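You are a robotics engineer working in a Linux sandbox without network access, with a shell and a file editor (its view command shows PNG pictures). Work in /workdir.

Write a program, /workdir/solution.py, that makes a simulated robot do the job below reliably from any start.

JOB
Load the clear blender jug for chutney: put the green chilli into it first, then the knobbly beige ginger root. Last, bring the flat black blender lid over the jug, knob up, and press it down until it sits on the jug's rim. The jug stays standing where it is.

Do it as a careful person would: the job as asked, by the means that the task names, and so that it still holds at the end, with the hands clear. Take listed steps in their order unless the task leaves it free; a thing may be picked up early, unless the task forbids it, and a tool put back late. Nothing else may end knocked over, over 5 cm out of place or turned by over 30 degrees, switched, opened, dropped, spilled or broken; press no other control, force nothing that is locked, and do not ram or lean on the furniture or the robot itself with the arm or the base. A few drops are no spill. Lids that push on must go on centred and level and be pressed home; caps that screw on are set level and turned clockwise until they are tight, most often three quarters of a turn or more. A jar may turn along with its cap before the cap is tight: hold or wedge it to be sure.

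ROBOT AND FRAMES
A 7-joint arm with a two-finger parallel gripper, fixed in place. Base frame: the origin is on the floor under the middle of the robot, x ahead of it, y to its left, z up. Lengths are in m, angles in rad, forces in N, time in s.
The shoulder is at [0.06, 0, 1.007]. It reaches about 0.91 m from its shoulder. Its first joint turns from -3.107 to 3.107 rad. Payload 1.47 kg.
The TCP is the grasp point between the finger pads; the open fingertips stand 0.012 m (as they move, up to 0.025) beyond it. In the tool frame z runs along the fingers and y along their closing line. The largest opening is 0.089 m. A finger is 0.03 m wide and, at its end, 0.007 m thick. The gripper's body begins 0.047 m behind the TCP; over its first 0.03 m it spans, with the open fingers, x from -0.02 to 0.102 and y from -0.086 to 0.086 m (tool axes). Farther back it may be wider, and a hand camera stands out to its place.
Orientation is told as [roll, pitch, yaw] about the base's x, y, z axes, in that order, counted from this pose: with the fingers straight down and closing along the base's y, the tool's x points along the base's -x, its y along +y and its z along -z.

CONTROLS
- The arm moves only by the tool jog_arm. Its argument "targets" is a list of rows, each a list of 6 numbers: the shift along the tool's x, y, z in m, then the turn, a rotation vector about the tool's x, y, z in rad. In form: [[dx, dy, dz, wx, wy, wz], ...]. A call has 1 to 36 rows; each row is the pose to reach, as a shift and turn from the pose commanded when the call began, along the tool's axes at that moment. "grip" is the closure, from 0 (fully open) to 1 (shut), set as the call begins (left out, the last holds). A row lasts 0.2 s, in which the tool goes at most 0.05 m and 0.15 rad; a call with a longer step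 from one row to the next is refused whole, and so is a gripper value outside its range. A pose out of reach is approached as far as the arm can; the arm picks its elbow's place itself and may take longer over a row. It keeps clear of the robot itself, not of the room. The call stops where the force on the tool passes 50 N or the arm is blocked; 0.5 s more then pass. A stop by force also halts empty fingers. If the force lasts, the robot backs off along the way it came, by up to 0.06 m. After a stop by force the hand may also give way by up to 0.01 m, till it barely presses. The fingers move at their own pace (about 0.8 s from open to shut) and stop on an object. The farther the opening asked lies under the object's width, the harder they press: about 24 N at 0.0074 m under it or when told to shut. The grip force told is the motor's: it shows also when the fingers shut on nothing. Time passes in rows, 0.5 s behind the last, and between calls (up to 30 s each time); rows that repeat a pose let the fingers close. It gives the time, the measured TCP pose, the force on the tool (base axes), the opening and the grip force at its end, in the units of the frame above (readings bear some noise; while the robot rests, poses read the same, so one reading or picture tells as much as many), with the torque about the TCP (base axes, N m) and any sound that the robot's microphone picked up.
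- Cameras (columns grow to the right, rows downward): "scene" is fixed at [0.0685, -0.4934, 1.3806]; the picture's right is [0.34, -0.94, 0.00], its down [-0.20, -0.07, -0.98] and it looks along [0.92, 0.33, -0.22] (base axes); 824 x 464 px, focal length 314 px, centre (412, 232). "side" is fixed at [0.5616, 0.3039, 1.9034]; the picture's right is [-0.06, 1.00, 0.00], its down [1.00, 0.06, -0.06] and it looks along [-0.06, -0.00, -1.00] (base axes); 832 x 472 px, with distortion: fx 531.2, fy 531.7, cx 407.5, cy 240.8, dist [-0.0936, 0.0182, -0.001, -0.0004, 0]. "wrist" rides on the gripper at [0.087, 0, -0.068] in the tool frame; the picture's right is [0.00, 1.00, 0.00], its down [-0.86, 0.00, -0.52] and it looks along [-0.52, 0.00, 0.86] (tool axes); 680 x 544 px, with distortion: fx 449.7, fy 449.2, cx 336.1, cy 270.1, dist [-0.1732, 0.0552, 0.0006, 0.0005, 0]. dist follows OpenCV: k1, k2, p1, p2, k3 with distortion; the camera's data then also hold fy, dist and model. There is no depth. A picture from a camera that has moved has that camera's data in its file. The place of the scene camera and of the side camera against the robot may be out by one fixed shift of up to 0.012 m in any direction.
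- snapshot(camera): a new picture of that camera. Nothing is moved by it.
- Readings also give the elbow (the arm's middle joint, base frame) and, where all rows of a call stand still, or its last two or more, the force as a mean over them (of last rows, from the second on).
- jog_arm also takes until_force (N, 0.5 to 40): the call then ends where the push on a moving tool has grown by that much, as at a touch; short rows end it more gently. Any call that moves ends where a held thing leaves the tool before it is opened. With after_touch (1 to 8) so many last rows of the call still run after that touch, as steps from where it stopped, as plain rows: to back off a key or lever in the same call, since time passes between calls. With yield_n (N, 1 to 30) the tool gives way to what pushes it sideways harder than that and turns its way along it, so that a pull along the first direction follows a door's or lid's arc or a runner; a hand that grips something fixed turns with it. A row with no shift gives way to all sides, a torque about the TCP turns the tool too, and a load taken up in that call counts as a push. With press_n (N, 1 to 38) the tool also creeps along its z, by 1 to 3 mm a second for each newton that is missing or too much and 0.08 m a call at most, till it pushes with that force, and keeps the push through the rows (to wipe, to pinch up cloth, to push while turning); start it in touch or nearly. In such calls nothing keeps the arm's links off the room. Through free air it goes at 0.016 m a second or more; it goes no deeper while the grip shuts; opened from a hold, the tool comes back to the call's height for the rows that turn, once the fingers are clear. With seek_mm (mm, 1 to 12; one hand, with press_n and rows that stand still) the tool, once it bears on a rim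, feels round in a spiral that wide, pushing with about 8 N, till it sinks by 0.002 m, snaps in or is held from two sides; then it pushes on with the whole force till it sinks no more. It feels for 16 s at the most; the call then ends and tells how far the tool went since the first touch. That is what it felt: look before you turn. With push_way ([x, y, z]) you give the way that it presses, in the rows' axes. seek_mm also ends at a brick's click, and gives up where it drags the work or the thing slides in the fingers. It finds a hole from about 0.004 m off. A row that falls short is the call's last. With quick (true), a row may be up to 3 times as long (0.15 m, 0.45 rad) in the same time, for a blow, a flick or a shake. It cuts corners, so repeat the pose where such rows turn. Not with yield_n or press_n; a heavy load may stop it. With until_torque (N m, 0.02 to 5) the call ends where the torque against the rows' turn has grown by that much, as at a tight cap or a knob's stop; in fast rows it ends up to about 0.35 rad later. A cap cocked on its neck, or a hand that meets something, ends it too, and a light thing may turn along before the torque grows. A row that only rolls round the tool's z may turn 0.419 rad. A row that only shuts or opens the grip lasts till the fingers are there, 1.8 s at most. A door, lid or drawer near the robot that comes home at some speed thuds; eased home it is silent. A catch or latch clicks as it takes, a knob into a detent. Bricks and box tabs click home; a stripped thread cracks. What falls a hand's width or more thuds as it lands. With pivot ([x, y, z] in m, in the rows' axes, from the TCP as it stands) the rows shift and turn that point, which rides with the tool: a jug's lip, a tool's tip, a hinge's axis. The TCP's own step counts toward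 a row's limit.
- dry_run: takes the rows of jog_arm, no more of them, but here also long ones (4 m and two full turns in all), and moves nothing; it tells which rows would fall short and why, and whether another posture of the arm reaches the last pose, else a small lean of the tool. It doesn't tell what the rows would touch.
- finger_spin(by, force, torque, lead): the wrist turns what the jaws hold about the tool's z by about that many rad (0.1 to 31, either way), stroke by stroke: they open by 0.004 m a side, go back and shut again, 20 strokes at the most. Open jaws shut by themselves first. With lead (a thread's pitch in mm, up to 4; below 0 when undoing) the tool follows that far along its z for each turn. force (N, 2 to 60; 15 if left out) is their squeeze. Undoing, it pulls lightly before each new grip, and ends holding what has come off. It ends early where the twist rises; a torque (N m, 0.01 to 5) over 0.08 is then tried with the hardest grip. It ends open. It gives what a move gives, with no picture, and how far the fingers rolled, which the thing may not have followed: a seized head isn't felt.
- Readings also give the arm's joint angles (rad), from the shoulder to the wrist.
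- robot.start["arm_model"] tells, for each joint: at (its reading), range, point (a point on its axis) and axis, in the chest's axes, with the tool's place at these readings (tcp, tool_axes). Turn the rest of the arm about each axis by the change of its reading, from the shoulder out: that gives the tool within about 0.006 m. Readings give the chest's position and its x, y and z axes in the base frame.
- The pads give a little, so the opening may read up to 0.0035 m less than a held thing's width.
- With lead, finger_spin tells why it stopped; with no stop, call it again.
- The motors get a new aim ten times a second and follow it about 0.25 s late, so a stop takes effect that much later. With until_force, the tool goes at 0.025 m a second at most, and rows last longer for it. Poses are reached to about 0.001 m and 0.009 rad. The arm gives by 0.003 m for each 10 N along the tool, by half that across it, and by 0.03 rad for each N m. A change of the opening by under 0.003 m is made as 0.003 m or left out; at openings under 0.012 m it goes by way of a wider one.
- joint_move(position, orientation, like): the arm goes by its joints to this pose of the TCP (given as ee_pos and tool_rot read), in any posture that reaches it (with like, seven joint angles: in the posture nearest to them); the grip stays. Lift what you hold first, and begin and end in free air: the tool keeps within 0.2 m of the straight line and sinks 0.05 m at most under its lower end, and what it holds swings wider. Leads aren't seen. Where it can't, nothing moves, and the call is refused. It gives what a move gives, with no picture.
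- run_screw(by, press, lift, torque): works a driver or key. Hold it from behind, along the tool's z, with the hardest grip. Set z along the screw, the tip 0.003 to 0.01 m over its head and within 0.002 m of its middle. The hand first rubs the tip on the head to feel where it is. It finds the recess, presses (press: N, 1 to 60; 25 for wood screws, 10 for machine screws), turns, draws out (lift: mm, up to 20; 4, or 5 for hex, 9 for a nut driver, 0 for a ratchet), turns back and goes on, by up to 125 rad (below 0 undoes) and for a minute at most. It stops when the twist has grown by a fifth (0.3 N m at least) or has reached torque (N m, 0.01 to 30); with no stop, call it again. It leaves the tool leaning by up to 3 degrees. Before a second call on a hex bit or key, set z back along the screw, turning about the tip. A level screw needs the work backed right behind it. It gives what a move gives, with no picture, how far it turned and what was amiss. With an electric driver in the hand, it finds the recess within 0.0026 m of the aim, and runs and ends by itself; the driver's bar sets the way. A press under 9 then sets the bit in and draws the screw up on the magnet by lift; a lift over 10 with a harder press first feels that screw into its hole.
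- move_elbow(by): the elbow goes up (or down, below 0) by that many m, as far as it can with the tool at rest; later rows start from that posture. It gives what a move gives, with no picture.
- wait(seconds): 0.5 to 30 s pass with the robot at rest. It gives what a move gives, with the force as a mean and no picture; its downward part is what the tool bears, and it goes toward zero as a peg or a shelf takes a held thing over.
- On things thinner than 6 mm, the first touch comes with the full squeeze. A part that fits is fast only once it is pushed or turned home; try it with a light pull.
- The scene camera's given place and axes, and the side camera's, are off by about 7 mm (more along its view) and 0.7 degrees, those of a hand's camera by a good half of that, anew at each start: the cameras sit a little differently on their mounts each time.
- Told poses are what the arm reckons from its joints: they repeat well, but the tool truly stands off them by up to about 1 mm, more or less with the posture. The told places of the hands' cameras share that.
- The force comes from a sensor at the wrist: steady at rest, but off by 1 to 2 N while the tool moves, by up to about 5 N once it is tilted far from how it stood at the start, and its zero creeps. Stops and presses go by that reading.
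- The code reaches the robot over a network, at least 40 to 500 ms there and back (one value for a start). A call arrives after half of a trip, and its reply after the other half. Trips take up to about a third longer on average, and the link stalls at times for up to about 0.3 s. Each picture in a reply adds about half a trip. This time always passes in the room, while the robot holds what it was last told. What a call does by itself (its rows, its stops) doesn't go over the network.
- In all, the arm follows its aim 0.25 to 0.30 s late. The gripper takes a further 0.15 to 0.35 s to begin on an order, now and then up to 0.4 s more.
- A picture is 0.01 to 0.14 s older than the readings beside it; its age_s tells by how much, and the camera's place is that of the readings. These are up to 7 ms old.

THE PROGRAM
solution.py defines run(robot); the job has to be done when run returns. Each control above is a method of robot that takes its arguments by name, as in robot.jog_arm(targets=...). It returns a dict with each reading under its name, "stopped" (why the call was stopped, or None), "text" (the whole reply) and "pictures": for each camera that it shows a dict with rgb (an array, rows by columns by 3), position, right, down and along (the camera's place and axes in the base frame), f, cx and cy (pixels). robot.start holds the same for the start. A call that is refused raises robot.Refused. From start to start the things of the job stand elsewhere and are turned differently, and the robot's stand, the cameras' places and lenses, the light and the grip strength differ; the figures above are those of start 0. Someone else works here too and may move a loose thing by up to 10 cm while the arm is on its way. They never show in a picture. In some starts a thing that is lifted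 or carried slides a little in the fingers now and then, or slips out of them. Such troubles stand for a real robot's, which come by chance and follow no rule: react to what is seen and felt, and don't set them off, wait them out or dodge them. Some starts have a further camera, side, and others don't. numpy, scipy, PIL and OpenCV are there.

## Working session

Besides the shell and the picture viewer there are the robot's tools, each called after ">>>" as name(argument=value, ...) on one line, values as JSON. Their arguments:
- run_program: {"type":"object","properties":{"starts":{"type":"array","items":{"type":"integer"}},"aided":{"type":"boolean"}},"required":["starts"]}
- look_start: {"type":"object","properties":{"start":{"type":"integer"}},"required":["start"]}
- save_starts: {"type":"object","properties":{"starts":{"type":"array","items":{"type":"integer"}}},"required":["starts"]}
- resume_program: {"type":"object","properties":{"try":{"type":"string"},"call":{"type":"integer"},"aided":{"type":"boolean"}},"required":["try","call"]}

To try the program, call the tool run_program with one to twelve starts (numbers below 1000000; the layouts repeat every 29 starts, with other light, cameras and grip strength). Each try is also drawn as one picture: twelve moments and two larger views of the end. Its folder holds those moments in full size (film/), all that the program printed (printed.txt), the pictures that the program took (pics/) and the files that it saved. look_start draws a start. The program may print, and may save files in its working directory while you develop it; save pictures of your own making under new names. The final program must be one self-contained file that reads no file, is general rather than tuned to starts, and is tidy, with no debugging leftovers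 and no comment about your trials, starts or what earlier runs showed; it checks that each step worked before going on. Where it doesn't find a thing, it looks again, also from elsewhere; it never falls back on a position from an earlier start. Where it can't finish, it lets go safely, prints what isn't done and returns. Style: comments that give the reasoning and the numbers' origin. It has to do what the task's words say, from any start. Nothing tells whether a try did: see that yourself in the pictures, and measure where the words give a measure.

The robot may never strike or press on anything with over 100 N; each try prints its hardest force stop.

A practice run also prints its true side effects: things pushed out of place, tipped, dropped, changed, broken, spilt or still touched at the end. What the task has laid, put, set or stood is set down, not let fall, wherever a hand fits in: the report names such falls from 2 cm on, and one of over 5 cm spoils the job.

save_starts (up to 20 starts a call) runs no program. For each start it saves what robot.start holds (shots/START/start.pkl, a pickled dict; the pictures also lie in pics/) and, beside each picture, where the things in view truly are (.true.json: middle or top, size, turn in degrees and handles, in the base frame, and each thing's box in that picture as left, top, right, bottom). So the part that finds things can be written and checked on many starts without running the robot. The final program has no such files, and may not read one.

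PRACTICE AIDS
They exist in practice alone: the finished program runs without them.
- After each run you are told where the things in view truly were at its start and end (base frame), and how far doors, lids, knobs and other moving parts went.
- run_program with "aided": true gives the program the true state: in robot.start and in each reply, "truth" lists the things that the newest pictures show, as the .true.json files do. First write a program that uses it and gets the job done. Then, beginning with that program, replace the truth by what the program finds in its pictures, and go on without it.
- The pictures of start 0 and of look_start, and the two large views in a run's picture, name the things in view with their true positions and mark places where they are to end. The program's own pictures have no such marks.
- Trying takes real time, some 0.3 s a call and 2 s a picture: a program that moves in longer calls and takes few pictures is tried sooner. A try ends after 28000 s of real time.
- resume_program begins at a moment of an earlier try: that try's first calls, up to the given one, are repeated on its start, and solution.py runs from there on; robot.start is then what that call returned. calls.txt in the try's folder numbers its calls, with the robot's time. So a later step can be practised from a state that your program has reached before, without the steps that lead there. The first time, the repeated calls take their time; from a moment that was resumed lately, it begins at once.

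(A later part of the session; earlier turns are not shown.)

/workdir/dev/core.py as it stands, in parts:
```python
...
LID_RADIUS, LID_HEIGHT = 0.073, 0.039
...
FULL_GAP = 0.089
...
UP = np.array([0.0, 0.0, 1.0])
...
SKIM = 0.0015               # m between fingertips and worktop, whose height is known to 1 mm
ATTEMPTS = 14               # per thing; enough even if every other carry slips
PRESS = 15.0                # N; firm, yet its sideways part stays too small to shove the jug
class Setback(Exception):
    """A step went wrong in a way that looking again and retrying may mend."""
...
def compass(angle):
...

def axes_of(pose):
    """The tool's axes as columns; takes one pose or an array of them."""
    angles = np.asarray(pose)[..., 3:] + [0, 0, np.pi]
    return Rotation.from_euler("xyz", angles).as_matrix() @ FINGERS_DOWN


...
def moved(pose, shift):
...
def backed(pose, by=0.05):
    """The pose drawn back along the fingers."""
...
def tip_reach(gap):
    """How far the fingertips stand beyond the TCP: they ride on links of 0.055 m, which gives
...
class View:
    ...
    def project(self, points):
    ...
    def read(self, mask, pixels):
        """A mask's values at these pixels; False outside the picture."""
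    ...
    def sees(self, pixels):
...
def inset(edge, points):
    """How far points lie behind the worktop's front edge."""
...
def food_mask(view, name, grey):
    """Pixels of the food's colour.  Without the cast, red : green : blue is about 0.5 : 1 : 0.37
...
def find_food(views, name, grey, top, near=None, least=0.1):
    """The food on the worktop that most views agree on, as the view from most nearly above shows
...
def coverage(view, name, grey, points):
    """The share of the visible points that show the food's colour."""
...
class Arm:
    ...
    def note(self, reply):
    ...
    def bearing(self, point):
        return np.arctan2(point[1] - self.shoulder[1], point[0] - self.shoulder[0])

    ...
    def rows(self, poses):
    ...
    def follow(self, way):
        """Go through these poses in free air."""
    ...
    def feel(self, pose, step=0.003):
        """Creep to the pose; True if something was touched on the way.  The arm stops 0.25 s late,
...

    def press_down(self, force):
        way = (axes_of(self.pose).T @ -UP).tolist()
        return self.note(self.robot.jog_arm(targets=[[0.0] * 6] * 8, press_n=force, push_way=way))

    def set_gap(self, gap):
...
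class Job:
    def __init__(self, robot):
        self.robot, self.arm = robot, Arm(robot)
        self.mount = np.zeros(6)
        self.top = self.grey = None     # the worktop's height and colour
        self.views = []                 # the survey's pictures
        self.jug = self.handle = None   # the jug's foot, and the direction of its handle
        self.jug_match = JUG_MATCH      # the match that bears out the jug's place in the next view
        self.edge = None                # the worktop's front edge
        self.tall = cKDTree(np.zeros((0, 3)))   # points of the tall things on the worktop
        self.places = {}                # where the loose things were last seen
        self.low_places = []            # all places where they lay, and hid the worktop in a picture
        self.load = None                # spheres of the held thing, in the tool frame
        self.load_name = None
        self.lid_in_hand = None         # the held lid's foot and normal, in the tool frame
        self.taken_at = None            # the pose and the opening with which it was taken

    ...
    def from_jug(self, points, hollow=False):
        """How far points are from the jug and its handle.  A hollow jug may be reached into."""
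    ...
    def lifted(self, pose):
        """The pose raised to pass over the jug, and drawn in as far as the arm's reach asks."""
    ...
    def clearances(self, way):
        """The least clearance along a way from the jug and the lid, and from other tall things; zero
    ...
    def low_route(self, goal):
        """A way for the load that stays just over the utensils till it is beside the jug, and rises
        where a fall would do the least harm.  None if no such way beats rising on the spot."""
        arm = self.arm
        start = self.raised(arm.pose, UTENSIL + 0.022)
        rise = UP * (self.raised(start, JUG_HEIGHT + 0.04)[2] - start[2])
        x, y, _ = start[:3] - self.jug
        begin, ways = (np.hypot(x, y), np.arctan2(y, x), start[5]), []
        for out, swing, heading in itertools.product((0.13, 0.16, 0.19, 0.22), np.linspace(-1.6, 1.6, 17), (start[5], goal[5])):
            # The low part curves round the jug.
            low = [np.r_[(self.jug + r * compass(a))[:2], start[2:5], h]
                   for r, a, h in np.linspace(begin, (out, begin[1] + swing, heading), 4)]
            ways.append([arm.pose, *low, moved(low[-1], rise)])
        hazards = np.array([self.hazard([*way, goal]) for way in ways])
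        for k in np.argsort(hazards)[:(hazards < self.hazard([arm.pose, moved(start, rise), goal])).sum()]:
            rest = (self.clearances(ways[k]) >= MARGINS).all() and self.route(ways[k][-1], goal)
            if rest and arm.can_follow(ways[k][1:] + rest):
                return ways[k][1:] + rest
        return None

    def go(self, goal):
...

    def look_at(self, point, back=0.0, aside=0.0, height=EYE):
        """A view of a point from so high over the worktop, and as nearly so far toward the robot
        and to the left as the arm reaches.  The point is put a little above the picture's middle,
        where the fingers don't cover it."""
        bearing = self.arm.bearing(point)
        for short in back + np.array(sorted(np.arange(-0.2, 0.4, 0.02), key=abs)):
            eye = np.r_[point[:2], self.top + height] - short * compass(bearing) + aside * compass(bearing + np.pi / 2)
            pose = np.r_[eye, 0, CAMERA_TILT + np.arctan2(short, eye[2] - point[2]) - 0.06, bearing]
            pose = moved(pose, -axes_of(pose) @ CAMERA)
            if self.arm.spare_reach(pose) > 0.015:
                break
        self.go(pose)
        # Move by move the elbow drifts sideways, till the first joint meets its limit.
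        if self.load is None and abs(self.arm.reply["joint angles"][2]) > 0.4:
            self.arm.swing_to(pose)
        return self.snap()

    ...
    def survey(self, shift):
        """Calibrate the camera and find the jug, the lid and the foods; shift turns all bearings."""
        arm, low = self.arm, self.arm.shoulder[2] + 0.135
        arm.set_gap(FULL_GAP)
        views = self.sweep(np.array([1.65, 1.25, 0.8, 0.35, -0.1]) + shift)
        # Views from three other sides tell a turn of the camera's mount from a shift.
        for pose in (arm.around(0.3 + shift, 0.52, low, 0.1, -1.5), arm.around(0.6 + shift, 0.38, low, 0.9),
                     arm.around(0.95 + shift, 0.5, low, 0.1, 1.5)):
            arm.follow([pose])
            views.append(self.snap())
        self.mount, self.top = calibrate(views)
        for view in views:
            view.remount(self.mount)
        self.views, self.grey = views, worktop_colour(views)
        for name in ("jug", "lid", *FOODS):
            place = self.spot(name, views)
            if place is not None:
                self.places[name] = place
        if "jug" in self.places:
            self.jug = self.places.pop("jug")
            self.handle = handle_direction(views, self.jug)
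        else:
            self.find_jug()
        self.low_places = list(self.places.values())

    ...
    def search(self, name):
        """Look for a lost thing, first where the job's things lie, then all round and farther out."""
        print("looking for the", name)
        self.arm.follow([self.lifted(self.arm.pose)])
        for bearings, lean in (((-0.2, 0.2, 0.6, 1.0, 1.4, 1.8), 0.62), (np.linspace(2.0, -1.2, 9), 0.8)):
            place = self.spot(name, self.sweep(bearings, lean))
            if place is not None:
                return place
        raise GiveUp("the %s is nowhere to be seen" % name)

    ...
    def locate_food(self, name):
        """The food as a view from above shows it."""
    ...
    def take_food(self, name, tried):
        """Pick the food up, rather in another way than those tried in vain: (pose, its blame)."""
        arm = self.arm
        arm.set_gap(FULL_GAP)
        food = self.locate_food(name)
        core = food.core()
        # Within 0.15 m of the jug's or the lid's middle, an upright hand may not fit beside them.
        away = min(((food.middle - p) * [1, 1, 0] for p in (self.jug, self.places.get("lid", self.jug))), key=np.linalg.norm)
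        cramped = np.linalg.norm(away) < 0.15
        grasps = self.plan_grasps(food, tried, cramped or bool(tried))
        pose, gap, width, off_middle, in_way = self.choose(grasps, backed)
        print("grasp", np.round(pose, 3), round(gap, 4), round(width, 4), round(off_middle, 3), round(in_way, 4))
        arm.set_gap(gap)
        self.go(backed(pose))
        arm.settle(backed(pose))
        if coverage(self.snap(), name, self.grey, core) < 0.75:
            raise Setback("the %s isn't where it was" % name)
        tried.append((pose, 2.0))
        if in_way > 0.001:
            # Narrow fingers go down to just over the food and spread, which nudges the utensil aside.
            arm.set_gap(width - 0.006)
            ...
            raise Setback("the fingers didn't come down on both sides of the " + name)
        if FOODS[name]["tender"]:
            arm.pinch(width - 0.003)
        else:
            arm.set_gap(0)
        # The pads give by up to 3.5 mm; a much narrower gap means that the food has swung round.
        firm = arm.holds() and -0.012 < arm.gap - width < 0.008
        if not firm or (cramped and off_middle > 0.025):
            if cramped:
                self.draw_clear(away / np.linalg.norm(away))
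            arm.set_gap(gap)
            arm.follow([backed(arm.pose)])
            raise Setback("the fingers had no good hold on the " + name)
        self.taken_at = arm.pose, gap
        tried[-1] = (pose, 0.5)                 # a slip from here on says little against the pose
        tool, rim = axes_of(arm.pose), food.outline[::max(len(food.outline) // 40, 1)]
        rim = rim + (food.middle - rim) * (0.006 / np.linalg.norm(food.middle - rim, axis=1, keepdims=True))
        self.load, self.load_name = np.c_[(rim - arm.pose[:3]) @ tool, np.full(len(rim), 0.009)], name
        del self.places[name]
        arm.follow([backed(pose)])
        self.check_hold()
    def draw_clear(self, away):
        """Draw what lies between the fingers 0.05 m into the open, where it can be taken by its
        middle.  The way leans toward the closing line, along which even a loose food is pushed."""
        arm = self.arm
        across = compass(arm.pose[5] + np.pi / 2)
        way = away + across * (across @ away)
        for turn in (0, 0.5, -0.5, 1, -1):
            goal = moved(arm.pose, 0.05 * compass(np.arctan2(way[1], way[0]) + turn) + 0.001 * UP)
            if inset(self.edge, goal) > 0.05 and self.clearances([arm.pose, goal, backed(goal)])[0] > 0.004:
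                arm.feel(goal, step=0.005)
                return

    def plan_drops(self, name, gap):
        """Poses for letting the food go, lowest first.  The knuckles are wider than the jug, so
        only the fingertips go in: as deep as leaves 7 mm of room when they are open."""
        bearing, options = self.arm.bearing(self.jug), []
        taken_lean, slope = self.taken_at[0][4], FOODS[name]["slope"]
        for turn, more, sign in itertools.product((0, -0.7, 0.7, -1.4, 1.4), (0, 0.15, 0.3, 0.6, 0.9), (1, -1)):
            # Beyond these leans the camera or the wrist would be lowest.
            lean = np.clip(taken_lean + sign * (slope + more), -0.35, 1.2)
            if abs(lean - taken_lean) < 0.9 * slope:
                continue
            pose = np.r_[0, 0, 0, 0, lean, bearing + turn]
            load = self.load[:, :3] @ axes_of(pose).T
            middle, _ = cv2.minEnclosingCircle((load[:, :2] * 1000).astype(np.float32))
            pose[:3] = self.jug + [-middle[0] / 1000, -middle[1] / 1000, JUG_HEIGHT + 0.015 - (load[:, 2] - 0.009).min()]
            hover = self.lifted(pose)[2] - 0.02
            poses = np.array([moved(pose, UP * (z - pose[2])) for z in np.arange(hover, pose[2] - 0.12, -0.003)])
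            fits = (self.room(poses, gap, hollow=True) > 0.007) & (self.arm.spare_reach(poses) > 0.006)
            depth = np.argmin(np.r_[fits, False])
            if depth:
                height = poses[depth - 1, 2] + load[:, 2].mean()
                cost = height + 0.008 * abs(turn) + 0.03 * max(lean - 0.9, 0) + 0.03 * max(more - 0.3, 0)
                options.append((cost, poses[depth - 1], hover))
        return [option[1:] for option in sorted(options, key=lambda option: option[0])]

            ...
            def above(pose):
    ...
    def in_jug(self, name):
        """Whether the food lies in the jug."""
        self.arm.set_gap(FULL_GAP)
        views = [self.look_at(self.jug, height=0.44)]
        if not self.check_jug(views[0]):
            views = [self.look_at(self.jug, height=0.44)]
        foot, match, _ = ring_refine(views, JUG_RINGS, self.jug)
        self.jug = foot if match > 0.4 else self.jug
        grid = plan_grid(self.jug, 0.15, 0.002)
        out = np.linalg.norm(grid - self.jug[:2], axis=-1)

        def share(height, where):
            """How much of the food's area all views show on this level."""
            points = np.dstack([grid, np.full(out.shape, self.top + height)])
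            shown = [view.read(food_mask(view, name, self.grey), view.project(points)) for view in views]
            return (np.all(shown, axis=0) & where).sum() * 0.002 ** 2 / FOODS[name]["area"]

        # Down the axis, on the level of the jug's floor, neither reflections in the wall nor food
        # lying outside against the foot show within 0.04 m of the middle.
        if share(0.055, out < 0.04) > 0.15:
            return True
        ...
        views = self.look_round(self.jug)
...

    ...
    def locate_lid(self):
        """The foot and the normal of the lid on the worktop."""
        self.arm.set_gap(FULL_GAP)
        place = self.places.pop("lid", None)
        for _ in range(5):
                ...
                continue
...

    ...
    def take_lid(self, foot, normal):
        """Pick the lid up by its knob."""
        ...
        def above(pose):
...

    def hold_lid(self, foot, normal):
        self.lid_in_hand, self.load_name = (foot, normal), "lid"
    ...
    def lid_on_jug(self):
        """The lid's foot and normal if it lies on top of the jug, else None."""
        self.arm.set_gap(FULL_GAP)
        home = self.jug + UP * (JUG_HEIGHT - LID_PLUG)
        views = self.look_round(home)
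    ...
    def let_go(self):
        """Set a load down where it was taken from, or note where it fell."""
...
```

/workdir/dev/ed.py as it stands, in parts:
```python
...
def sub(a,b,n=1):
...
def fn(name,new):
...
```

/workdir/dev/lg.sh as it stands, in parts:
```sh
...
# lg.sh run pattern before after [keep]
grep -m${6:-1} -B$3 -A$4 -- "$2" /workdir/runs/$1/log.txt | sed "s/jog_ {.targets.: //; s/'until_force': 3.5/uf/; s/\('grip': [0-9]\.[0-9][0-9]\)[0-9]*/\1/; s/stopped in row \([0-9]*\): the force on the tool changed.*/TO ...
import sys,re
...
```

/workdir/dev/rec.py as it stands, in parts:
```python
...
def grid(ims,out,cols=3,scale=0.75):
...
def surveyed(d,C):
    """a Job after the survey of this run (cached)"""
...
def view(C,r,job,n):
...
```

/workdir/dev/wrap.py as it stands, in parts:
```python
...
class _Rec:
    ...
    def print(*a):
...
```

>>> resume_program(try="027_start21", call=275, aided=true)

```text
start 21: the program ran to its end; ended at 503 s after 8 calls; force stops 0; side effects: none; picture: runs/031_start21/film.png
truly, at the start (base frame, m): chilli middle [0.418, 0.294, 0.81], turned -86.0 degrees; blender jug middle [0.424, 0.475, 0.903], turned 134.0 degrees; ginger root middle [0.238, 0.467, 0.814], turned -18.0 degrees; blender lid middle [0.679, 0.102, 0.819], turned -86.0 degrees
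truly, at the end (base frame, m): chilli middle [0.446, 0.465, 0.851], turned -144.0 degrees; blender jug middle [0.424, 0.475, 0.903], turned 134.0 degrees; ginger root middle [0.344, 0.544, 0.814], turned -23.0 degrees; blender lid middle [0.679, 0.102, 0.819], turned -86.0 degrees; middle burner knob middle [0.446, 0.739, 0.881], turned to 0.0 degrees (shut 0.0, open 170.0); dinner plate middle [0.51, 0.762, 0.922], turned -45.0 degrees; left burner knob middle [0.286, 0.899, 0.881], turned to 0.0 degrees (shut 0.0, open 170.0); right burner knob middle [0.61, 0.575, 0.881], turned to 0.0 degrees (shut 0.0, open 170.0); left pot cupboard door middle [0.329, 0.362, 0.458], turned to 0.0 degrees (shut 0.0, open 108.0)
truly, parts that move: right burner knob turns from 0 (shut) to 170 (open) degrees: 0 at the start, 0 to 0 on the way, 0 at the end; middle burner knob turns from 0 (shut) to 170 (open) degrees: 0 at the start, 0 to 0 on the way, 0 at the end; left pot cupboard door turns from 0 (shut) to 108 (open) degrees: 0 at the start, 0 to 0 on the way, 0 at the end; right pot cupboard door turns from 0 (shut) to 108 (open) degrees: 0 at the start, 0 to 0 on the way, 0 at the end; left burner knob turns from 0 (shut) to 170 (open) degrees: 0 at the start, 0 to 0 on the way, 0 at the end
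[('chilli', [0.446, 0.465, 0.851], -144.0), ('blender jug', [0.424, 0.475, 0.903], 134.0), ('ginger root', [0.348, 0.542, 0.814], -36.0), ('blender lid', [0.679, 0.102, 0.819], -86.0)]
True [ 0.00034333  0.0016096  -0.00317516  0.005       0.003      -0.00240735] [0.6, 1.3, 0.0]
[('chilli', [0.446, 0.465, 0.851], -144.0), ('blender jug', [0.424, 0.475, 0.903], 134.0), ('ginger root', [0.348, 0.542, 0.814], -36.0), ('blender lid', [0.679, 0.102, 0.819], -86.0)]
None [-0.03765667  0.0303096  -0.02167516  0.009       0.001      -0.00440735] [2.6, -1.9, 4.6]
[('chilli', [0.446, 0.465, 0.851], -144.0), ('blender jug', [0.424, 0.475, 0.903], 134.0), ('ginger root', [0.344, 0.544, 0.814], -23.0), ('blender lid', [0.679, 0.102, 0.819], -86.0)]
```

```bash
cd /workdir/dev && cat > e3.py <<'EOF'
from ed import *
sub('''ATTEMPTS = 14               # per thing; enough even if every other carry slips''',
    '''ATTEMPTS = 24               # per thing; enough even if every other carry slips into a cramped place''')
sub('''itertools.product((0, -0.7, 0.7, -1.4, 1.4), (0, 0.15''', '''itertools.product(np.linspace(-2.8, 2.8, 9), (0, 0.15''')
sub('''        away = min(((food.middle - p) * [1, 1, 0] for p in (self.jug, self.places.get("lid", self.jug))), key=np.linalg.norm)
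        cramped = np.linalg.norm(away) < 0.15
''','''        lid = self.places.get("lid")
        if lid is not None and np.linalg.norm((food.outline - lid)[:, :2], axis=1).min() < LID_RADIUS + 0.008:
            self.shift_lid(food.middle)
            raise Setback("the %s left no room for a finger between itself and the lid" % name)
        away = (food.middle - self.jug) * [1, 1, 0]
        cramped = np.linalg.norm(away) < 0.15
''')
sub('''        # Within 0.15 m of the jug's or the lid's middle, an upright hand may not fit beside them.
''','')
sub('''        away = (food.middle - self.jug) * [1, 1, 0]
''','''        # Within 0.15 m of the jug's axis, an upright hand may not fit beside it.
        away = (food.middle - self.jug) * [1, 1, 0]
''')
sub('''            if cramped:
                self.draw_clear(away / np.linalg.norm(away))
''','''            if cramped:
                # Fingers that have shut farther than planned stand on the worktop.
                arm.follow([moved(pose, UP * (0.002 + max(tip_reach(arm.gap) - tip_reach(width), 0)))])
                self.draw_clear(away / np.linalg.norm(away))
''')
EOF
grep -n "def draw_clear" -A14 core.py | head -5; python3 - <<'EOF'
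import numpy as np
tip=lambda gap: np.sqrt(0.055 ** 2 - (gap / 2 - 0.009) ** 2) - 0.030
print([round(tip(g),4) for g in (0,0.02,0.03,0.05,0.07,0.089)])
EOF
```

```text
1180:    def draw_clear(self, away):
1181-        """Draw what lies between the fingers 0.05 m into the open, where it can be taken by its
1182-        middle.  The way leans toward the closing line, along which even a loose food is pushed."""
1183-        arm = self.arm
1184-        across = compass(arm.pose[5] + np.pi / 2)
[np.float64(0.0243), np.float64(0.025), np.float64(0.0247), np.float64(0.0226), np.float64(0.0185), np.float64(0.012)]
```

```bash
cd /workdir/dev && cat > e3.py <<'EOF'
from ed import *
sub('''ATTEMPTS = 14               # per thing; enough even if every other carry slips''',
    '''ATTEMPTS = 24               # per thing; enough even if every other carry slips''')
sub('''itertools.product((0, -0.7, 0.7, -1.4, 1.4), (0, 0.15''', '''itertools.product(np.linspace(-2.8, 2.8, 9), (0, 0.15''')
sub('''        arm.set_gap(FULL_GAP)
        food = self.locate_food(name)
        core = food.core()
        # Within 0.15 m of the jug's or the lid's middle, an upright hand may not fit beside them.
        away = min(((food.middle - p) * [1, 1, 0] for p in (self.jug, self.places.get("lid", self.jug))), key=np.linalg.norm)
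        cramped = np.linalg.norm(away) < 0.15
''','''        food = self.locate_food(name)
        core, lid = food.core(), self.places.get("lid")
        # A finger and its play take up 0.02 m.
        if lid is not None and np.linalg.norm((food.outline - lid)[:, :2], axis=1).min() < LID_RADIUS + 0.02:
            self.shift_lid(food.middle)
            raise Setback("the lid lay too close to the " + name)
        # Within 0.15 m of the jug's axis, an upright hand may not fit beside it.
        cramped = np.linalg.norm((food.middle - self.jug)[:2]) < 0.15
''')
sub('''                self.draw_clear(away / np.linalg.norm(away))
''','''                self.draw_clear(food.middle, width)
''')
fn('draw_clear','''
    def draw_clear(self, place, width):
        """Draw what lies between the fingers 0.05 m from the jug, to where it can be taken by its
        middle.  The way leans toward the closing line, along which even a loose food is pushed."""
        arm = self.arm
        # Fingers that have shut to less than the planned width have come down on the worktop.
        arm.nudge(UP * (0.002 + max(tip_reach(arm.gap) - tip_reach(width), 0)))
        away, across = compass(direction(self.jug, place)), compass(arm.pose[5] + np.pi / 2)
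        for turn in (0, 0.5, -0.5, 1, -1):
            goal = moved(arm.pose, 0.05 * compass(direction(-away, across * (across @ away)) + turn))
            if inset(self.edge, goal) > 0.05 and self.clearances([arm.pose, goal, backed(goal)])[0] > 0.004:
                arm.feel(goal, step=0.005)
                return
''')
sub('''def axes_of(pose):''','''def direction(start, end):
    return np.arctan2(end[1] - start[1], end[0] - start[0])


def axes_of(pose):''')
sub('''        return np.arctan2(point[1] - self.shoulder[1], point[0] - self.shoulder[0])''','''        return direction(self.shoulder, point)''')
sub('''    def press_down(self, force):''','''    def nudge(self, shift):
        """Shift the commanded pose by a few mm, whatever the hand is leaning on."""
        self.note(self.robot.jog_arm(targets=self.rows(moved(self.pose, shift)[None])))

    def press_down(self, force):''')
# the fingers open for the camera only once they are in free air
sub('''        self.go(pose)
        # Move by move''','''        self.go(pose)
        self.clear_sight()
        # Move by move''')
sub('''    def look_at(self, point, back''','''    def clear_sight(self):
        """Open empty fingers out of the picture's middle.  They need free air for that."""
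        if self.load is None and self.arm.asked < FULL_GAP:
            self.arm.set_gap(FULL_GAP)

    def look_at(self, point, back''')
sub('''        self.arm.follow([self.lifted(self.arm.pose)])
        for bearings, lean in''','''        self.arm.follow([self.lifted(self.arm.pose)])
        self.clear_sight()
        for bearings, lean in''')
sub('''        """Whether the food lies in the jug."""
        self.arm.set_gap(FULL_GAP)
''','''        """Whether the food lies in the jug."""
''')
sub('''        self.load = None
        arm.follow([above(pose)])
''','''        self.load = None
        arm.follow([above(pose)])
        arm.set_gap(FULL_GAP)                   # here, a food that hung in the fingers still falls in
''')
sub('''        """The foot and the normal of the lid on the worktop."""
        self.arm.set_gap(FULL_GAP)
''','''        """The foot and the normal of the lid on the worktop."""
''')
sub('''else None."""
        self.arm.set_gap(FULL_GAP)
''','''else None."""
''')
sub('''    def hold_lid(self, foot, normal):''','''    def shift_lid(self, point):
        """Set the lid down 0.04 m aside, away from a point but well on the worktop."""
        foot, normal = self.locate_lid()
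        for turn in (0, 0.5, -0.5, 1, -1, 1.5, -1.5):
            shift = 0.04 * compass(direction(point, foot) + turn)
            if inset(self.edge, foot + shift) > 0.06 and self.from_jug(foot + shift) > LID_RADIUS + 0.02:
                self.take_lid(foot, normal)
                self.taken_at = moved(self.taken_at[0], shift), self.taken_at[1]
                self.let_go()
                return

    def hold_lid(self, foot, normal):''')
sub('''        x, y, _ = start[:3] - self.jug
        begin, ways = (np.hypot(x, y), np.arctan2(y, x), start[5]), []''','''        begin, ways = (np.linalg.norm(start[:2] - self.jug[:2]), direction(self.jug, start), start[5]), []''')
EOF
python3 e3.py && grep -n "FULL_GAP)" core.py; grep -n "def let_go" -A20 core.py
```

```text
735:        self.asked = float(np.clip(gap, 0, FULL_GAP))
736:        self.note(self.robot.jog_arm(targets=[[0.0] * 6], grip=1 - self.asked / FULL_GAP))
943:            self.arm.set_gap(FULL_GAP)
979:        arm.set_gap(FULL_GAP)
1111:            gap = min(width + slack, FULL_GAP)
1237:            gap = min(arm.gap + 0.016, FULL_GAP)
1259:        arm.set_gap(FULL_GAP)                   # here, a food that hung in the fingers still falls in
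1531:                self.arm.set_gap(FULL_GAP)
1506:    def let_go(self):
1507-        """Set a load down where it was taken from, or note where it fell."""
1508-        arm = self.arm
1509-        arm.rest()
1510-        if self.load is None:
1511-            return
1512-        try:
1513-            if arm.holds():
1514-                pose, gap = self.taken_at
1515-                self.go(moved(pose, 0.06 * UP))
1516-                arm.feel(moved(pose, -0.004 * UP))
1517-                arm.set_gap(gap)
1518-                arm.follow([backed(pose)])
1519-        except Setback as setback:
1520-            print(setback)
1521-            arm.rest()
1522-        if not arm.holds():
1523-            self.load, self.places[self.load_name] = None, np.r_[arm.pose[:2], self.top]
1524-
1525-    def withdraw(self):
1526-        """Leave off: put a load back, open the hand and raise it over everything."""
```

```bash
cd /workdir/dev && cat > e3.py <<'EOF'
from ed import *
sub('''        for turn in (0, 0.5, -0.5, 1, -1):
            goal = moved(arm.pose, 0.05 * compass(direction(-away, across * (across @ away)) + turn))
''','''        way = away + across * (across @ away)
        for turn in (0, 0.5, -0.5, 1, -1):
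            goal = moved(arm.pose, 0.05 * compass(np.arctan2(way[1], way[0]) + turn))
''')
fn('withdraw','''
    def withdraw(self):
        """Leave off: set a load down, open the hand and raise it over everything."""
        arm = self.arm
        try:
            self.let_go()
            if self.load is not None:           # it can't go back, so it goes onto what is under it
                arm.feel(moved(arm.pose, UP * (self.top - arm.pose[2])))
                arm.set_gap(arm.gap + 0.016)
                self.load = None
            if self.top is not None:
                self.go(self.lifted(arm.pose))
                self.clear_sight()
        except (Setback, self.robot.Refused) as trouble:
            print(trouble)
''')
EOF
python3 e3.py; cd ..; cat dev/core.py dev/hook_food.py dev/wrap.py > solution.py
```

```text
(no output)
```

>>> run_program(starts=[16,21,14], aided=true)

```text
start 16: the program ran to its end; ended at 794 s after 440 calls; force stops 0; side effects: none; picture: runs/032_start16/film.png
truly, at the start (base frame, m): chilli middle [0.424, 0.215, 0.81], turned 0.0 degrees; blender jug middle [0.555, 0.308, 0.903], turned -45.0 degrees; ginger root middle [0.241, 0.448, 0.814], turned -35.0 degrees; blender lid middle [0.673, 0.092, 0.819], turned -60.0 degrees
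truly, at the end (base frame, m): chilli middle [0.544, 0.333, 0.853], turned 152.0 degrees; blender jug middle [0.563, 0.298, 0.903], turned -41.0 degrees; ginger root middle [0.548, 0.303, 0.849], turned -180.0 degrees; blender lid middle [0.688, 0.054, 0.819], turned -60.0 degrees; right burner knob middle [0.575, 0.54, 0.881], turned to 0.0 degrees (shut 0.0, open 170.0); tongs middle [0.735, 0.276, 0.815], turned -42.0 degrees; oil spoon middle [0.718, 0.364, 0.807], turned 127.0 degrees; wooden spatula middle [0.8, 0.454, 0.869], turned -133.0 degrees; iron turner middle [0.754, 0.599, 0.968], turned -100.0 degrees; lid middle [0.873, 0.43, 0.94], turned -27.0 degrees; paprika jar middle [0.944, 0.315, 1.045], turned -135.0 degrees
truly, parts that move: right burner knob turns from 0 (shut) to 170 (open) degrees: 0 at the start, 0 to 0 on the way, 0 at the end; middle burner knob turns from 0 (shut) to 170 (open) degrees: 0 at the start, 0 to 0 on the way, 0 at the end; right pot cupboard door turns from 0 (shut) to 108 (open) degrees: 0 at the start, 0 to 0 on the way, 0 at the end; left pot cupboard door turns from 0 (shut) to 108 (open) degrees: 0 at the start, 0 to 0 on the way, 0 at the end; spice rack drawer slides from 0 (shut) to 70 (open) mm: 0 at the start, 0 to 0 on the way, 0 at the end; left burner knob turns from 0 (shut) to 170 (open) degrees: 0 at the start, 0 to 0 on the way, 0 at the end
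done: the chilli and the ginger are in the jug and its lid is on

start 21: the program ran to its end; ended at 687 s after 323 calls; force stops 0; side effects: none; picture: runs/032_start21/film.png
truly, at the start (base frame, m): chilli middle [0.418, 0.294, 0.81], turned -86.0 degrees; blender jug middle [0.424, 0.475, 0.903], turned 134.0 degrees; ginger root middle [0.238, 0.467, 0.814], turned -18.0 degrees; blender lid middle [0.679, 0.102, 0.819], turned -86.0 degrees
truly, at the end (base frame, m): chilli middle [0.572, 0.47, 0.809], turned 119.0 degrees; blender jug middle [0.424, 0.475, 0.903], turned 134.0 degrees; ginger root middle [0.238, 0.467, 0.814], turned -18.0 degrees; blender lid middle [0.679, 0.102, 0.819], turned -86.0 degrees; right burner knob middle [0.61, 0.575, 0.881], turned to 0.0 degrees (shut 0.0, open 170.0); oil spoon middle [0.753, 0.4, 0.807], turned 127.0 degrees; iron turner middle [0.789, 0.635, 0.968], turned -100.0 degrees; wooden spatula middle [0.835, 0.49, 0.869], turned -133.0 degrees; tongs middle [0.771, 0.311, 0.815], turned -42.0 degrees; iron dosa pan middle [0.748, 0.707, 0.954], turned -56.0 degrees; ragi dosa middle [0.747, 0.712, 0.946], its own corners [[0.661, 0.755, 0.946], [0.688, 0.636, 0.946], [0.822, 0.653, 0.946], [0.813, 0.781, 0.946]], 100% lying open; dinner plate middle [0.51, 0.762, 0.922], turned -45.0 degrees; steel oil bowl middle [0.816, 0.511, 0.831], turned -45.0 degrees; low pan support middle [0.743, 0.711, 0.925], turned 0.0 degrees; drip tray middle [0.743, 0.711, 0.905], turned -25.0 degrees; middle burner knob middle [0.446, 0.739, 0.881], turned to 0.0 degrees (shut 0.0, open 170.0)
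truly, parts that move: right burner knob turns from 0 (shut) to 170 (open) degrees: 0 at the start, 0 to 0 on the way, 0 at the end; middle burner knob turns from 0 (shut) to 170 (open) degrees: 0 at the start, 0 to 0 on the way, 0 at the end; left pot cupboard door turns from 0 (shut) to 108 (open) degrees: 0 at the start, 0 to 0 on the way, 0 at the end; right pot cupboard door turns from 0 (shut) to 108 (open) degrees: 0 at the start, 0 to 0 on the way, 0 at the end
stopped, because the chilli couldn't be put into the jug; not done: put the chilli into the jug, put the ginger into the jug, press the lid onto the jug

start 14: the program ran to its end; ended at 537 s after 304 calls; force stops 0; side effects: none; picture: runs/032_start14/film.png
truly, at the start (base frame, m): chilli middle [0.544, 0.245, 0.81], turned -13.0 degrees; blender jug middle [0.467, 0.476, 0.903], turned 144.0 degrees; ginger root middle [0.169, 0.521, 0.814], turned -45.0 degrees; blender lid middle [0.67, 0.074, 0.819], turned 41.0 degrees
truly, at the end (base frame, m): chilli middle [0.488, 0.479, 0.851], turned -149.0 degrees; blender jug middle [0.467, 0.477, 0.903], turned 144.0 degrees; ginger root middle [0.489, 0.446, 0.851], turned 18.0 degrees; blender lid middle [0.67, 0.074, 0.819], turned 41.0 degrees; right burner knob middle [0.574, 0.611, 0.881], turned to 0.0 degrees (shut 0.0, open 170.0); oil spoon middle [0.718, 0.435, 0.807], turned 127.0 degrees; iron turner middle [0.754, 0.67, 0.968], turned -100.0 degrees; dinner plate middle [0.475, 0.797, 0.922], turned -45.0 degrees; tongs middle [0.736, 0.347, 0.815], turned -42.0 degrees; iron dosa pan middle [0.713, 0.743, 0.954], turned -56.0 degrees; wooden spatula middle [0.799, 0.525, 0.869], turned -133.0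 degrees
truly, parts that move: right burner knob turns from 0 (shut) to 170 (open) degrees: 0 at the start, 0 to 0 on the way, 0 at the end; right pot cupboard door turns from 0 (shut) to 108 (open) degrees: 0 at the start, 0 to 0 on the way, 0 at the end; middle burner knob turns from 0 (shut) to 170 (open) degrees: 0 at the start, 0 to 0 on the way, 0 at the end; spice rack drawer slides from 0 (shut) to 70 (open) mm: 0 at the start, 0 to 0 on the way, 0 at the end; left burner knob turns from 0 (shut) to 170 (open) degrees: 0 at the start, 0 to 0 on the way, 0 at the end; left pot cupboard door turns from 0 (shut) to 108 (open) degrees: 0 at the start, 0 to 0 on the way, 0 at the end
done: the chilli and the ginger are in the jug and its lid is on
```

```bash
cd /workdir && grep '>>>' runs/032_start21/log.txt | cut -c5-120 | sed -n '1,34p'; echo ...; grep '>>>' runs/032_start21/log.txt | cut -c5-120 | tail -32 | awk 'NR%1==0' | head -14; echo; grep -o -E "^[0-9]+ snap|jug\[[^ ]*" runs/032_start16/log.txt | paste -sd' ' | sed 's/ \([0-9]* snap\)/\n\1/g' | grep jug | uniq -f2
```

```text
PLAN [0.418 0.292 0.808] ([0.418, 0.294, 0.81], 0) 0.167
grasp [ 0.418  0.292  0.827  0.     0.    -1.523] 0.0405 0.0205 0.0 0.0
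DROP chilli [ 0.059 -0.082  0.278] 0.101 inset 0.17
test drop
PLAN [0.526 0.388 0.808] ([0.525, 0.385, 0.807], 60) 0.109
grasp [0.495 0.356 0.831 0.    0.6   0.962] 0.031 0.011 0.041 0.0
the fingers had no good hold on the chilli
PLAN [0.567 0.358 0.808] ([0.566, 0.354, 0.807], 60) 0.161
grasp [0.566 0.359 0.827 0.    0.    0.688] 0.0363 0.0163 0.002 0.0
DROP chilli [ 0.073 -0.063  0.278] 0.097 inset 0.2
test drop
PLAN [0.513 0.4   0.808] ([0.51, 0.399, 0.809], 162) 0.092
grasp [ 0.493  0.376  0.829 -0.2    1.05   0.675] 0.0366 0.0166 0.016 0.0
a move was stopped: stopped in row 3: the held thing left the tool; the commanded pose is now the measured one
PLAN [0.516 0.386 0.808] ([0.516, 0.384, 0.809], 136) 0.104
grasp [ 0.534  0.392  0.834 -0.2   -0.3    0.332] 0.031 0.023 0.017 0.0
a move was stopped: stopped in row 3: the held thing left the tool; the commanded pose is now the measured one
PLAN [0.513 0.389 0.808] ([0.512, 0.386, 0.809], 136) 0.1
grasp [ 0.53   0.396  0.832 -0.1   -0.3    0.311] 0.0434 0.0234 0.017 0.0
a move was stopped: stopped in row 3: the held thing left the tool; the commanded pose is now the measured one
PLAN [0.518 0.383 0.808] ([0.517, 0.379, 0.807], 60) 0.107
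grasp [ 0.536  0.389  0.834 -0.2   -0.3    0.461] 0.036 0.016 0.016 0.0
DROP chilli [ 0.089 -0.083  0.304] 0.122 inset 0.19
test drop
PLAN [0.526 0.462 0.808] ([0.525, 0.461, 0.809], 162) 0.085
grasp [ 0.541  0.424  0.831  0.    -0.6   -1.191] 0.0329 0.0129 0.036 0.0
the chilli isn't where it was
PLAN [0.526 0.462 0.808] ([0.525, 0.461, 0.809], 162) 0.085
grasp [ 0.539  0.44   0.833  0.1   -0.6   -1.187] 0.0347 0.0147 0.02 0.0
the chilli isn't where it was
PLAN [0.526 0.461 0.808] ([0.525, 0.461, 0.809], 162) 0.085
grasp [ 0.54   0.428  0.831  0.    -0.6   -1.189] 0.0339 0.0139 0.032 0.0
the fingers had no good hold on the chilli
PLAN [0.572 0.471 0.808] ([0.57, 0.47, 0.809], 162) 0.132
...
the chilli isn't where it was
PLAN [0.571 0.471 0.808] ([0.57, 0.47, 0.809], 162) 0.131
grasp [ 0.577  0.463  0.83   0.    -0.3   -1.031] 0.0369 0.0169 0.008 0.0
the chilli isn't where it was
PLAN [0.571 0.472 0.808] ([0.57, 0.47, 0.809], 162) 0.131
grasp [ 0.575  0.467  0.83   0.    -0.3   -1.03 ] 0.0257 0.0177 0.004 0.0
the chilli isn't where it was
PLAN [0.571 0.472 0.808] ([0.57, 0.47, 0.809], 162) 0.131
grasp [0.573 0.47  0.831 0.    0.45  2.11 ] 0.0382 0.0182 0.001 0.0
a move was stopped: stopped in row 3: the held thing left the tool; the commanded pose is now the measured one
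PLAN [0.573 0.471 0.808] ([0.572, 0.47, 0.809], 162) 0.133
grasp [ 0.574  0.47   0.83   0.    -0.3   -1.067] 0.0256 0.0176 0.001 0.0
the chilli isn't where it was
PLAN [0.573 0.471 0.808] ([0.572, 0.47, 0.809], 162) 0.133

3 snap jug[0.555,0.308,0.903]/-45.0/0
372 snap jug[0.563,0.299,0.903]/-41.0/0
396 snap jug[0.563,0.298,0.903]/-41.0/0
```

```bash
cd /workdir && grep -B1 "isn't where" runs/032_start21/log.txt | grep snap | cut -d' ' -f1 | paste -sd' '; grep -B12 -A3 "^372 snap" runs/032_start16/log.txt | sed "s/jog_ {.targets.: //; s/'until_force': 3.5/uf/; s/chi\[[^ ]* //; s/ q\[[^]]*\]//; s/lid\[.*//" | cut -c1-150;  grep -B32 "^372 snap" runs/032_start16/log.txt | grep -E ">>>|snap" | sed "s/chi\[[^ ]* //; s/lid\[.*//"
```

```text
169 178 205 213 221 229 237 246 267 275 283 292 300 310 319
361 29} 646.3 [0.4287,0.4028,0.8695] [-0.005,-0.452,-0.56] F[-0.6,0.3,0.3] gap 0.0888   
362 snap   jug[0.555,0.308,0.903]/-45.0/0 gin[0.467,0.368,0.811]/-90.0/171 
363 17,uf} 650.6 [0.4461,0.393,0.8244] [-0.005,-0.452,-0.553] F[-0.5,0.2,0.3] gap 0.0888   
364 snap   jug[0.555,0.308,0.903]/-45.0/0 gin[0.467,0.368,0.811]/-90.0/171 
365 1,'grip': 1.0} 652.8 [0.4463,0.3933,0.8252] [0.009,-0.454,-0.559] F[-0.9,-0.2,2.8] gap 0.0676   
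366 1} 655.3 [0.444,0.397,0.8328] [0.014,-0.456,-0.546] F[-2.8,0.8,6.4] gap 0.0 stopped in row 1: the held thing left the tool; the commanded pose is 
367 10,uf} 656.6 [0.427,0.4045,0.8294] [0.009,-0.452,-0.546] F[-0.2,-0.2,0.1] gap 0.0 stopped in row 5: the held thing left the tool; the commanded po
368 1,'grip': 0.0} 658.5 [0.4273,0.4044,0.8293] [0.011,-0.452,-0.546] F[-0.5,0.3,0.3] gap 0.0888   
369 3} 659.8 [0.4076,0.4155,0.8746] [0.011,-0.452,-0.546] F[-0.5,0.2,0.1] gap 0.0888   
>>> the fingers had no good hold on the ginger
370 wait {'seconds': 1.0} 661.4 [0.4077,0.4154,0.8744] [0.011,-0.452,-0.546] F[-0.5,0.2,0.2] gap 0.0888   
371 24} 667.1 [0.3875,0.3638,1.0969] [-0.002,0.534,-2.409] F[-0.6,0.3,0.2] gap 0.0888   
372 snap   jug[0.563,0.299,0.903]/-41.0/0 gin[0.492,0.376,0.811]/-106.0/171 
>>> the jug may have been moved
373 2} 668.6 [0.3876,0.3639,1.0969] [-0.002,0.534,-2.409] F[-0.7,0.3,0.1] gap 0.0888   
374 5} 670.3 [0.5053,0.2895,1.1603] [0.002,0.484,-2.567] F[-0.7,0.4,0.0] gap 0.0888   
>>> DROP ginger [-0.107  0.077  0.264] 0.132 inset 0.19
>>> test drop
348 snap   jug[0.555,0.308,0.903]/-45.0/0 gin[0.467,0.368,0.811]/-90.0/171 
350 snap   jug[0.555,0.308,0.903]/-45.0/0 gin[0.467,0.368,0.811]/-90.0/171 
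352 snap   jug[0.555,0.308,0.903]/-45.0/0 gin[0.467,0.368,0.811]/-90.0/171 
354 snap   jug[0.555,0.308,0.903]/-45.0/0 gin[0.467,0.368,0.811]/-90.0/171 
356 snap   jug[0.555,0.308,0.903]/-45.0/0 gin[0.467,0.368,0.811]/-90.0/171 
358 snap   jug[0.555,0.308,0.903]/-45.0/0 gin[0.467,0.368,0.811]/-90.0/171 
>>> PLAN [0.467 0.365 0.813] ([0.467, 0.368, 0.811], 171) 0.082
>>> grasp [ 0.446  0.392  0.824  0.    -0.45   2.587] 0.089 0.0722 0.031 0.0
362 snap   jug[0.555,0.308,0.903]/-45.0/0 gin[0.467,0.368,0.811]/-90.0/171 
364 snap   jug[0.555,0.308,0.903]/-45.0/0 gin[0.467,0.368,0.811]/-90.0/171 
>>> the fingers had no good hold on the ginger
372 snap   jug[0.563,0.299,0.903]/-41.0/0 gin[0.492,0.376,0.811]/-106.0/171 
```

```bash
cd /workdir/dev && python3 -c "
from rec import *
C=core(); r,job=surveyed('032_start21',C)
ims=[]
for n in (169,205,246):
    k=max(i for i in range(n-1) if r['log'][i][0]=='snapshot')+1
    v0=view(C,r,job,k); f=C.find_food([v0],'chilli',job.grey,job.top,None,0.003); v=view(C,r,job,n)
    for vv in (v0,v):
        im=(255*(vv.rgb/255.)**0.7).astype(np.uint8); px=vv.project(f.core()); m=C.food_mask(vv,'chilli',job.grey)
        for p,s,o in zip(px,vv.sees(px),vv.read(m,px)):
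            if vv is v: cv2.circle(im,(int(p[0]),int(p[1])),1,(0,0,255) if not s else (255,255,0) if o else (255,0,0),-1)
        ims.append(im)
    print(C.coverage(v,'chilli',job.grey,f.core()))
grid(ims[::2]+ims[1::2],'a.png',3,0.66)"
```

```text
0.7468354430379747
0.6538461538461539
0.6730769230769231
```

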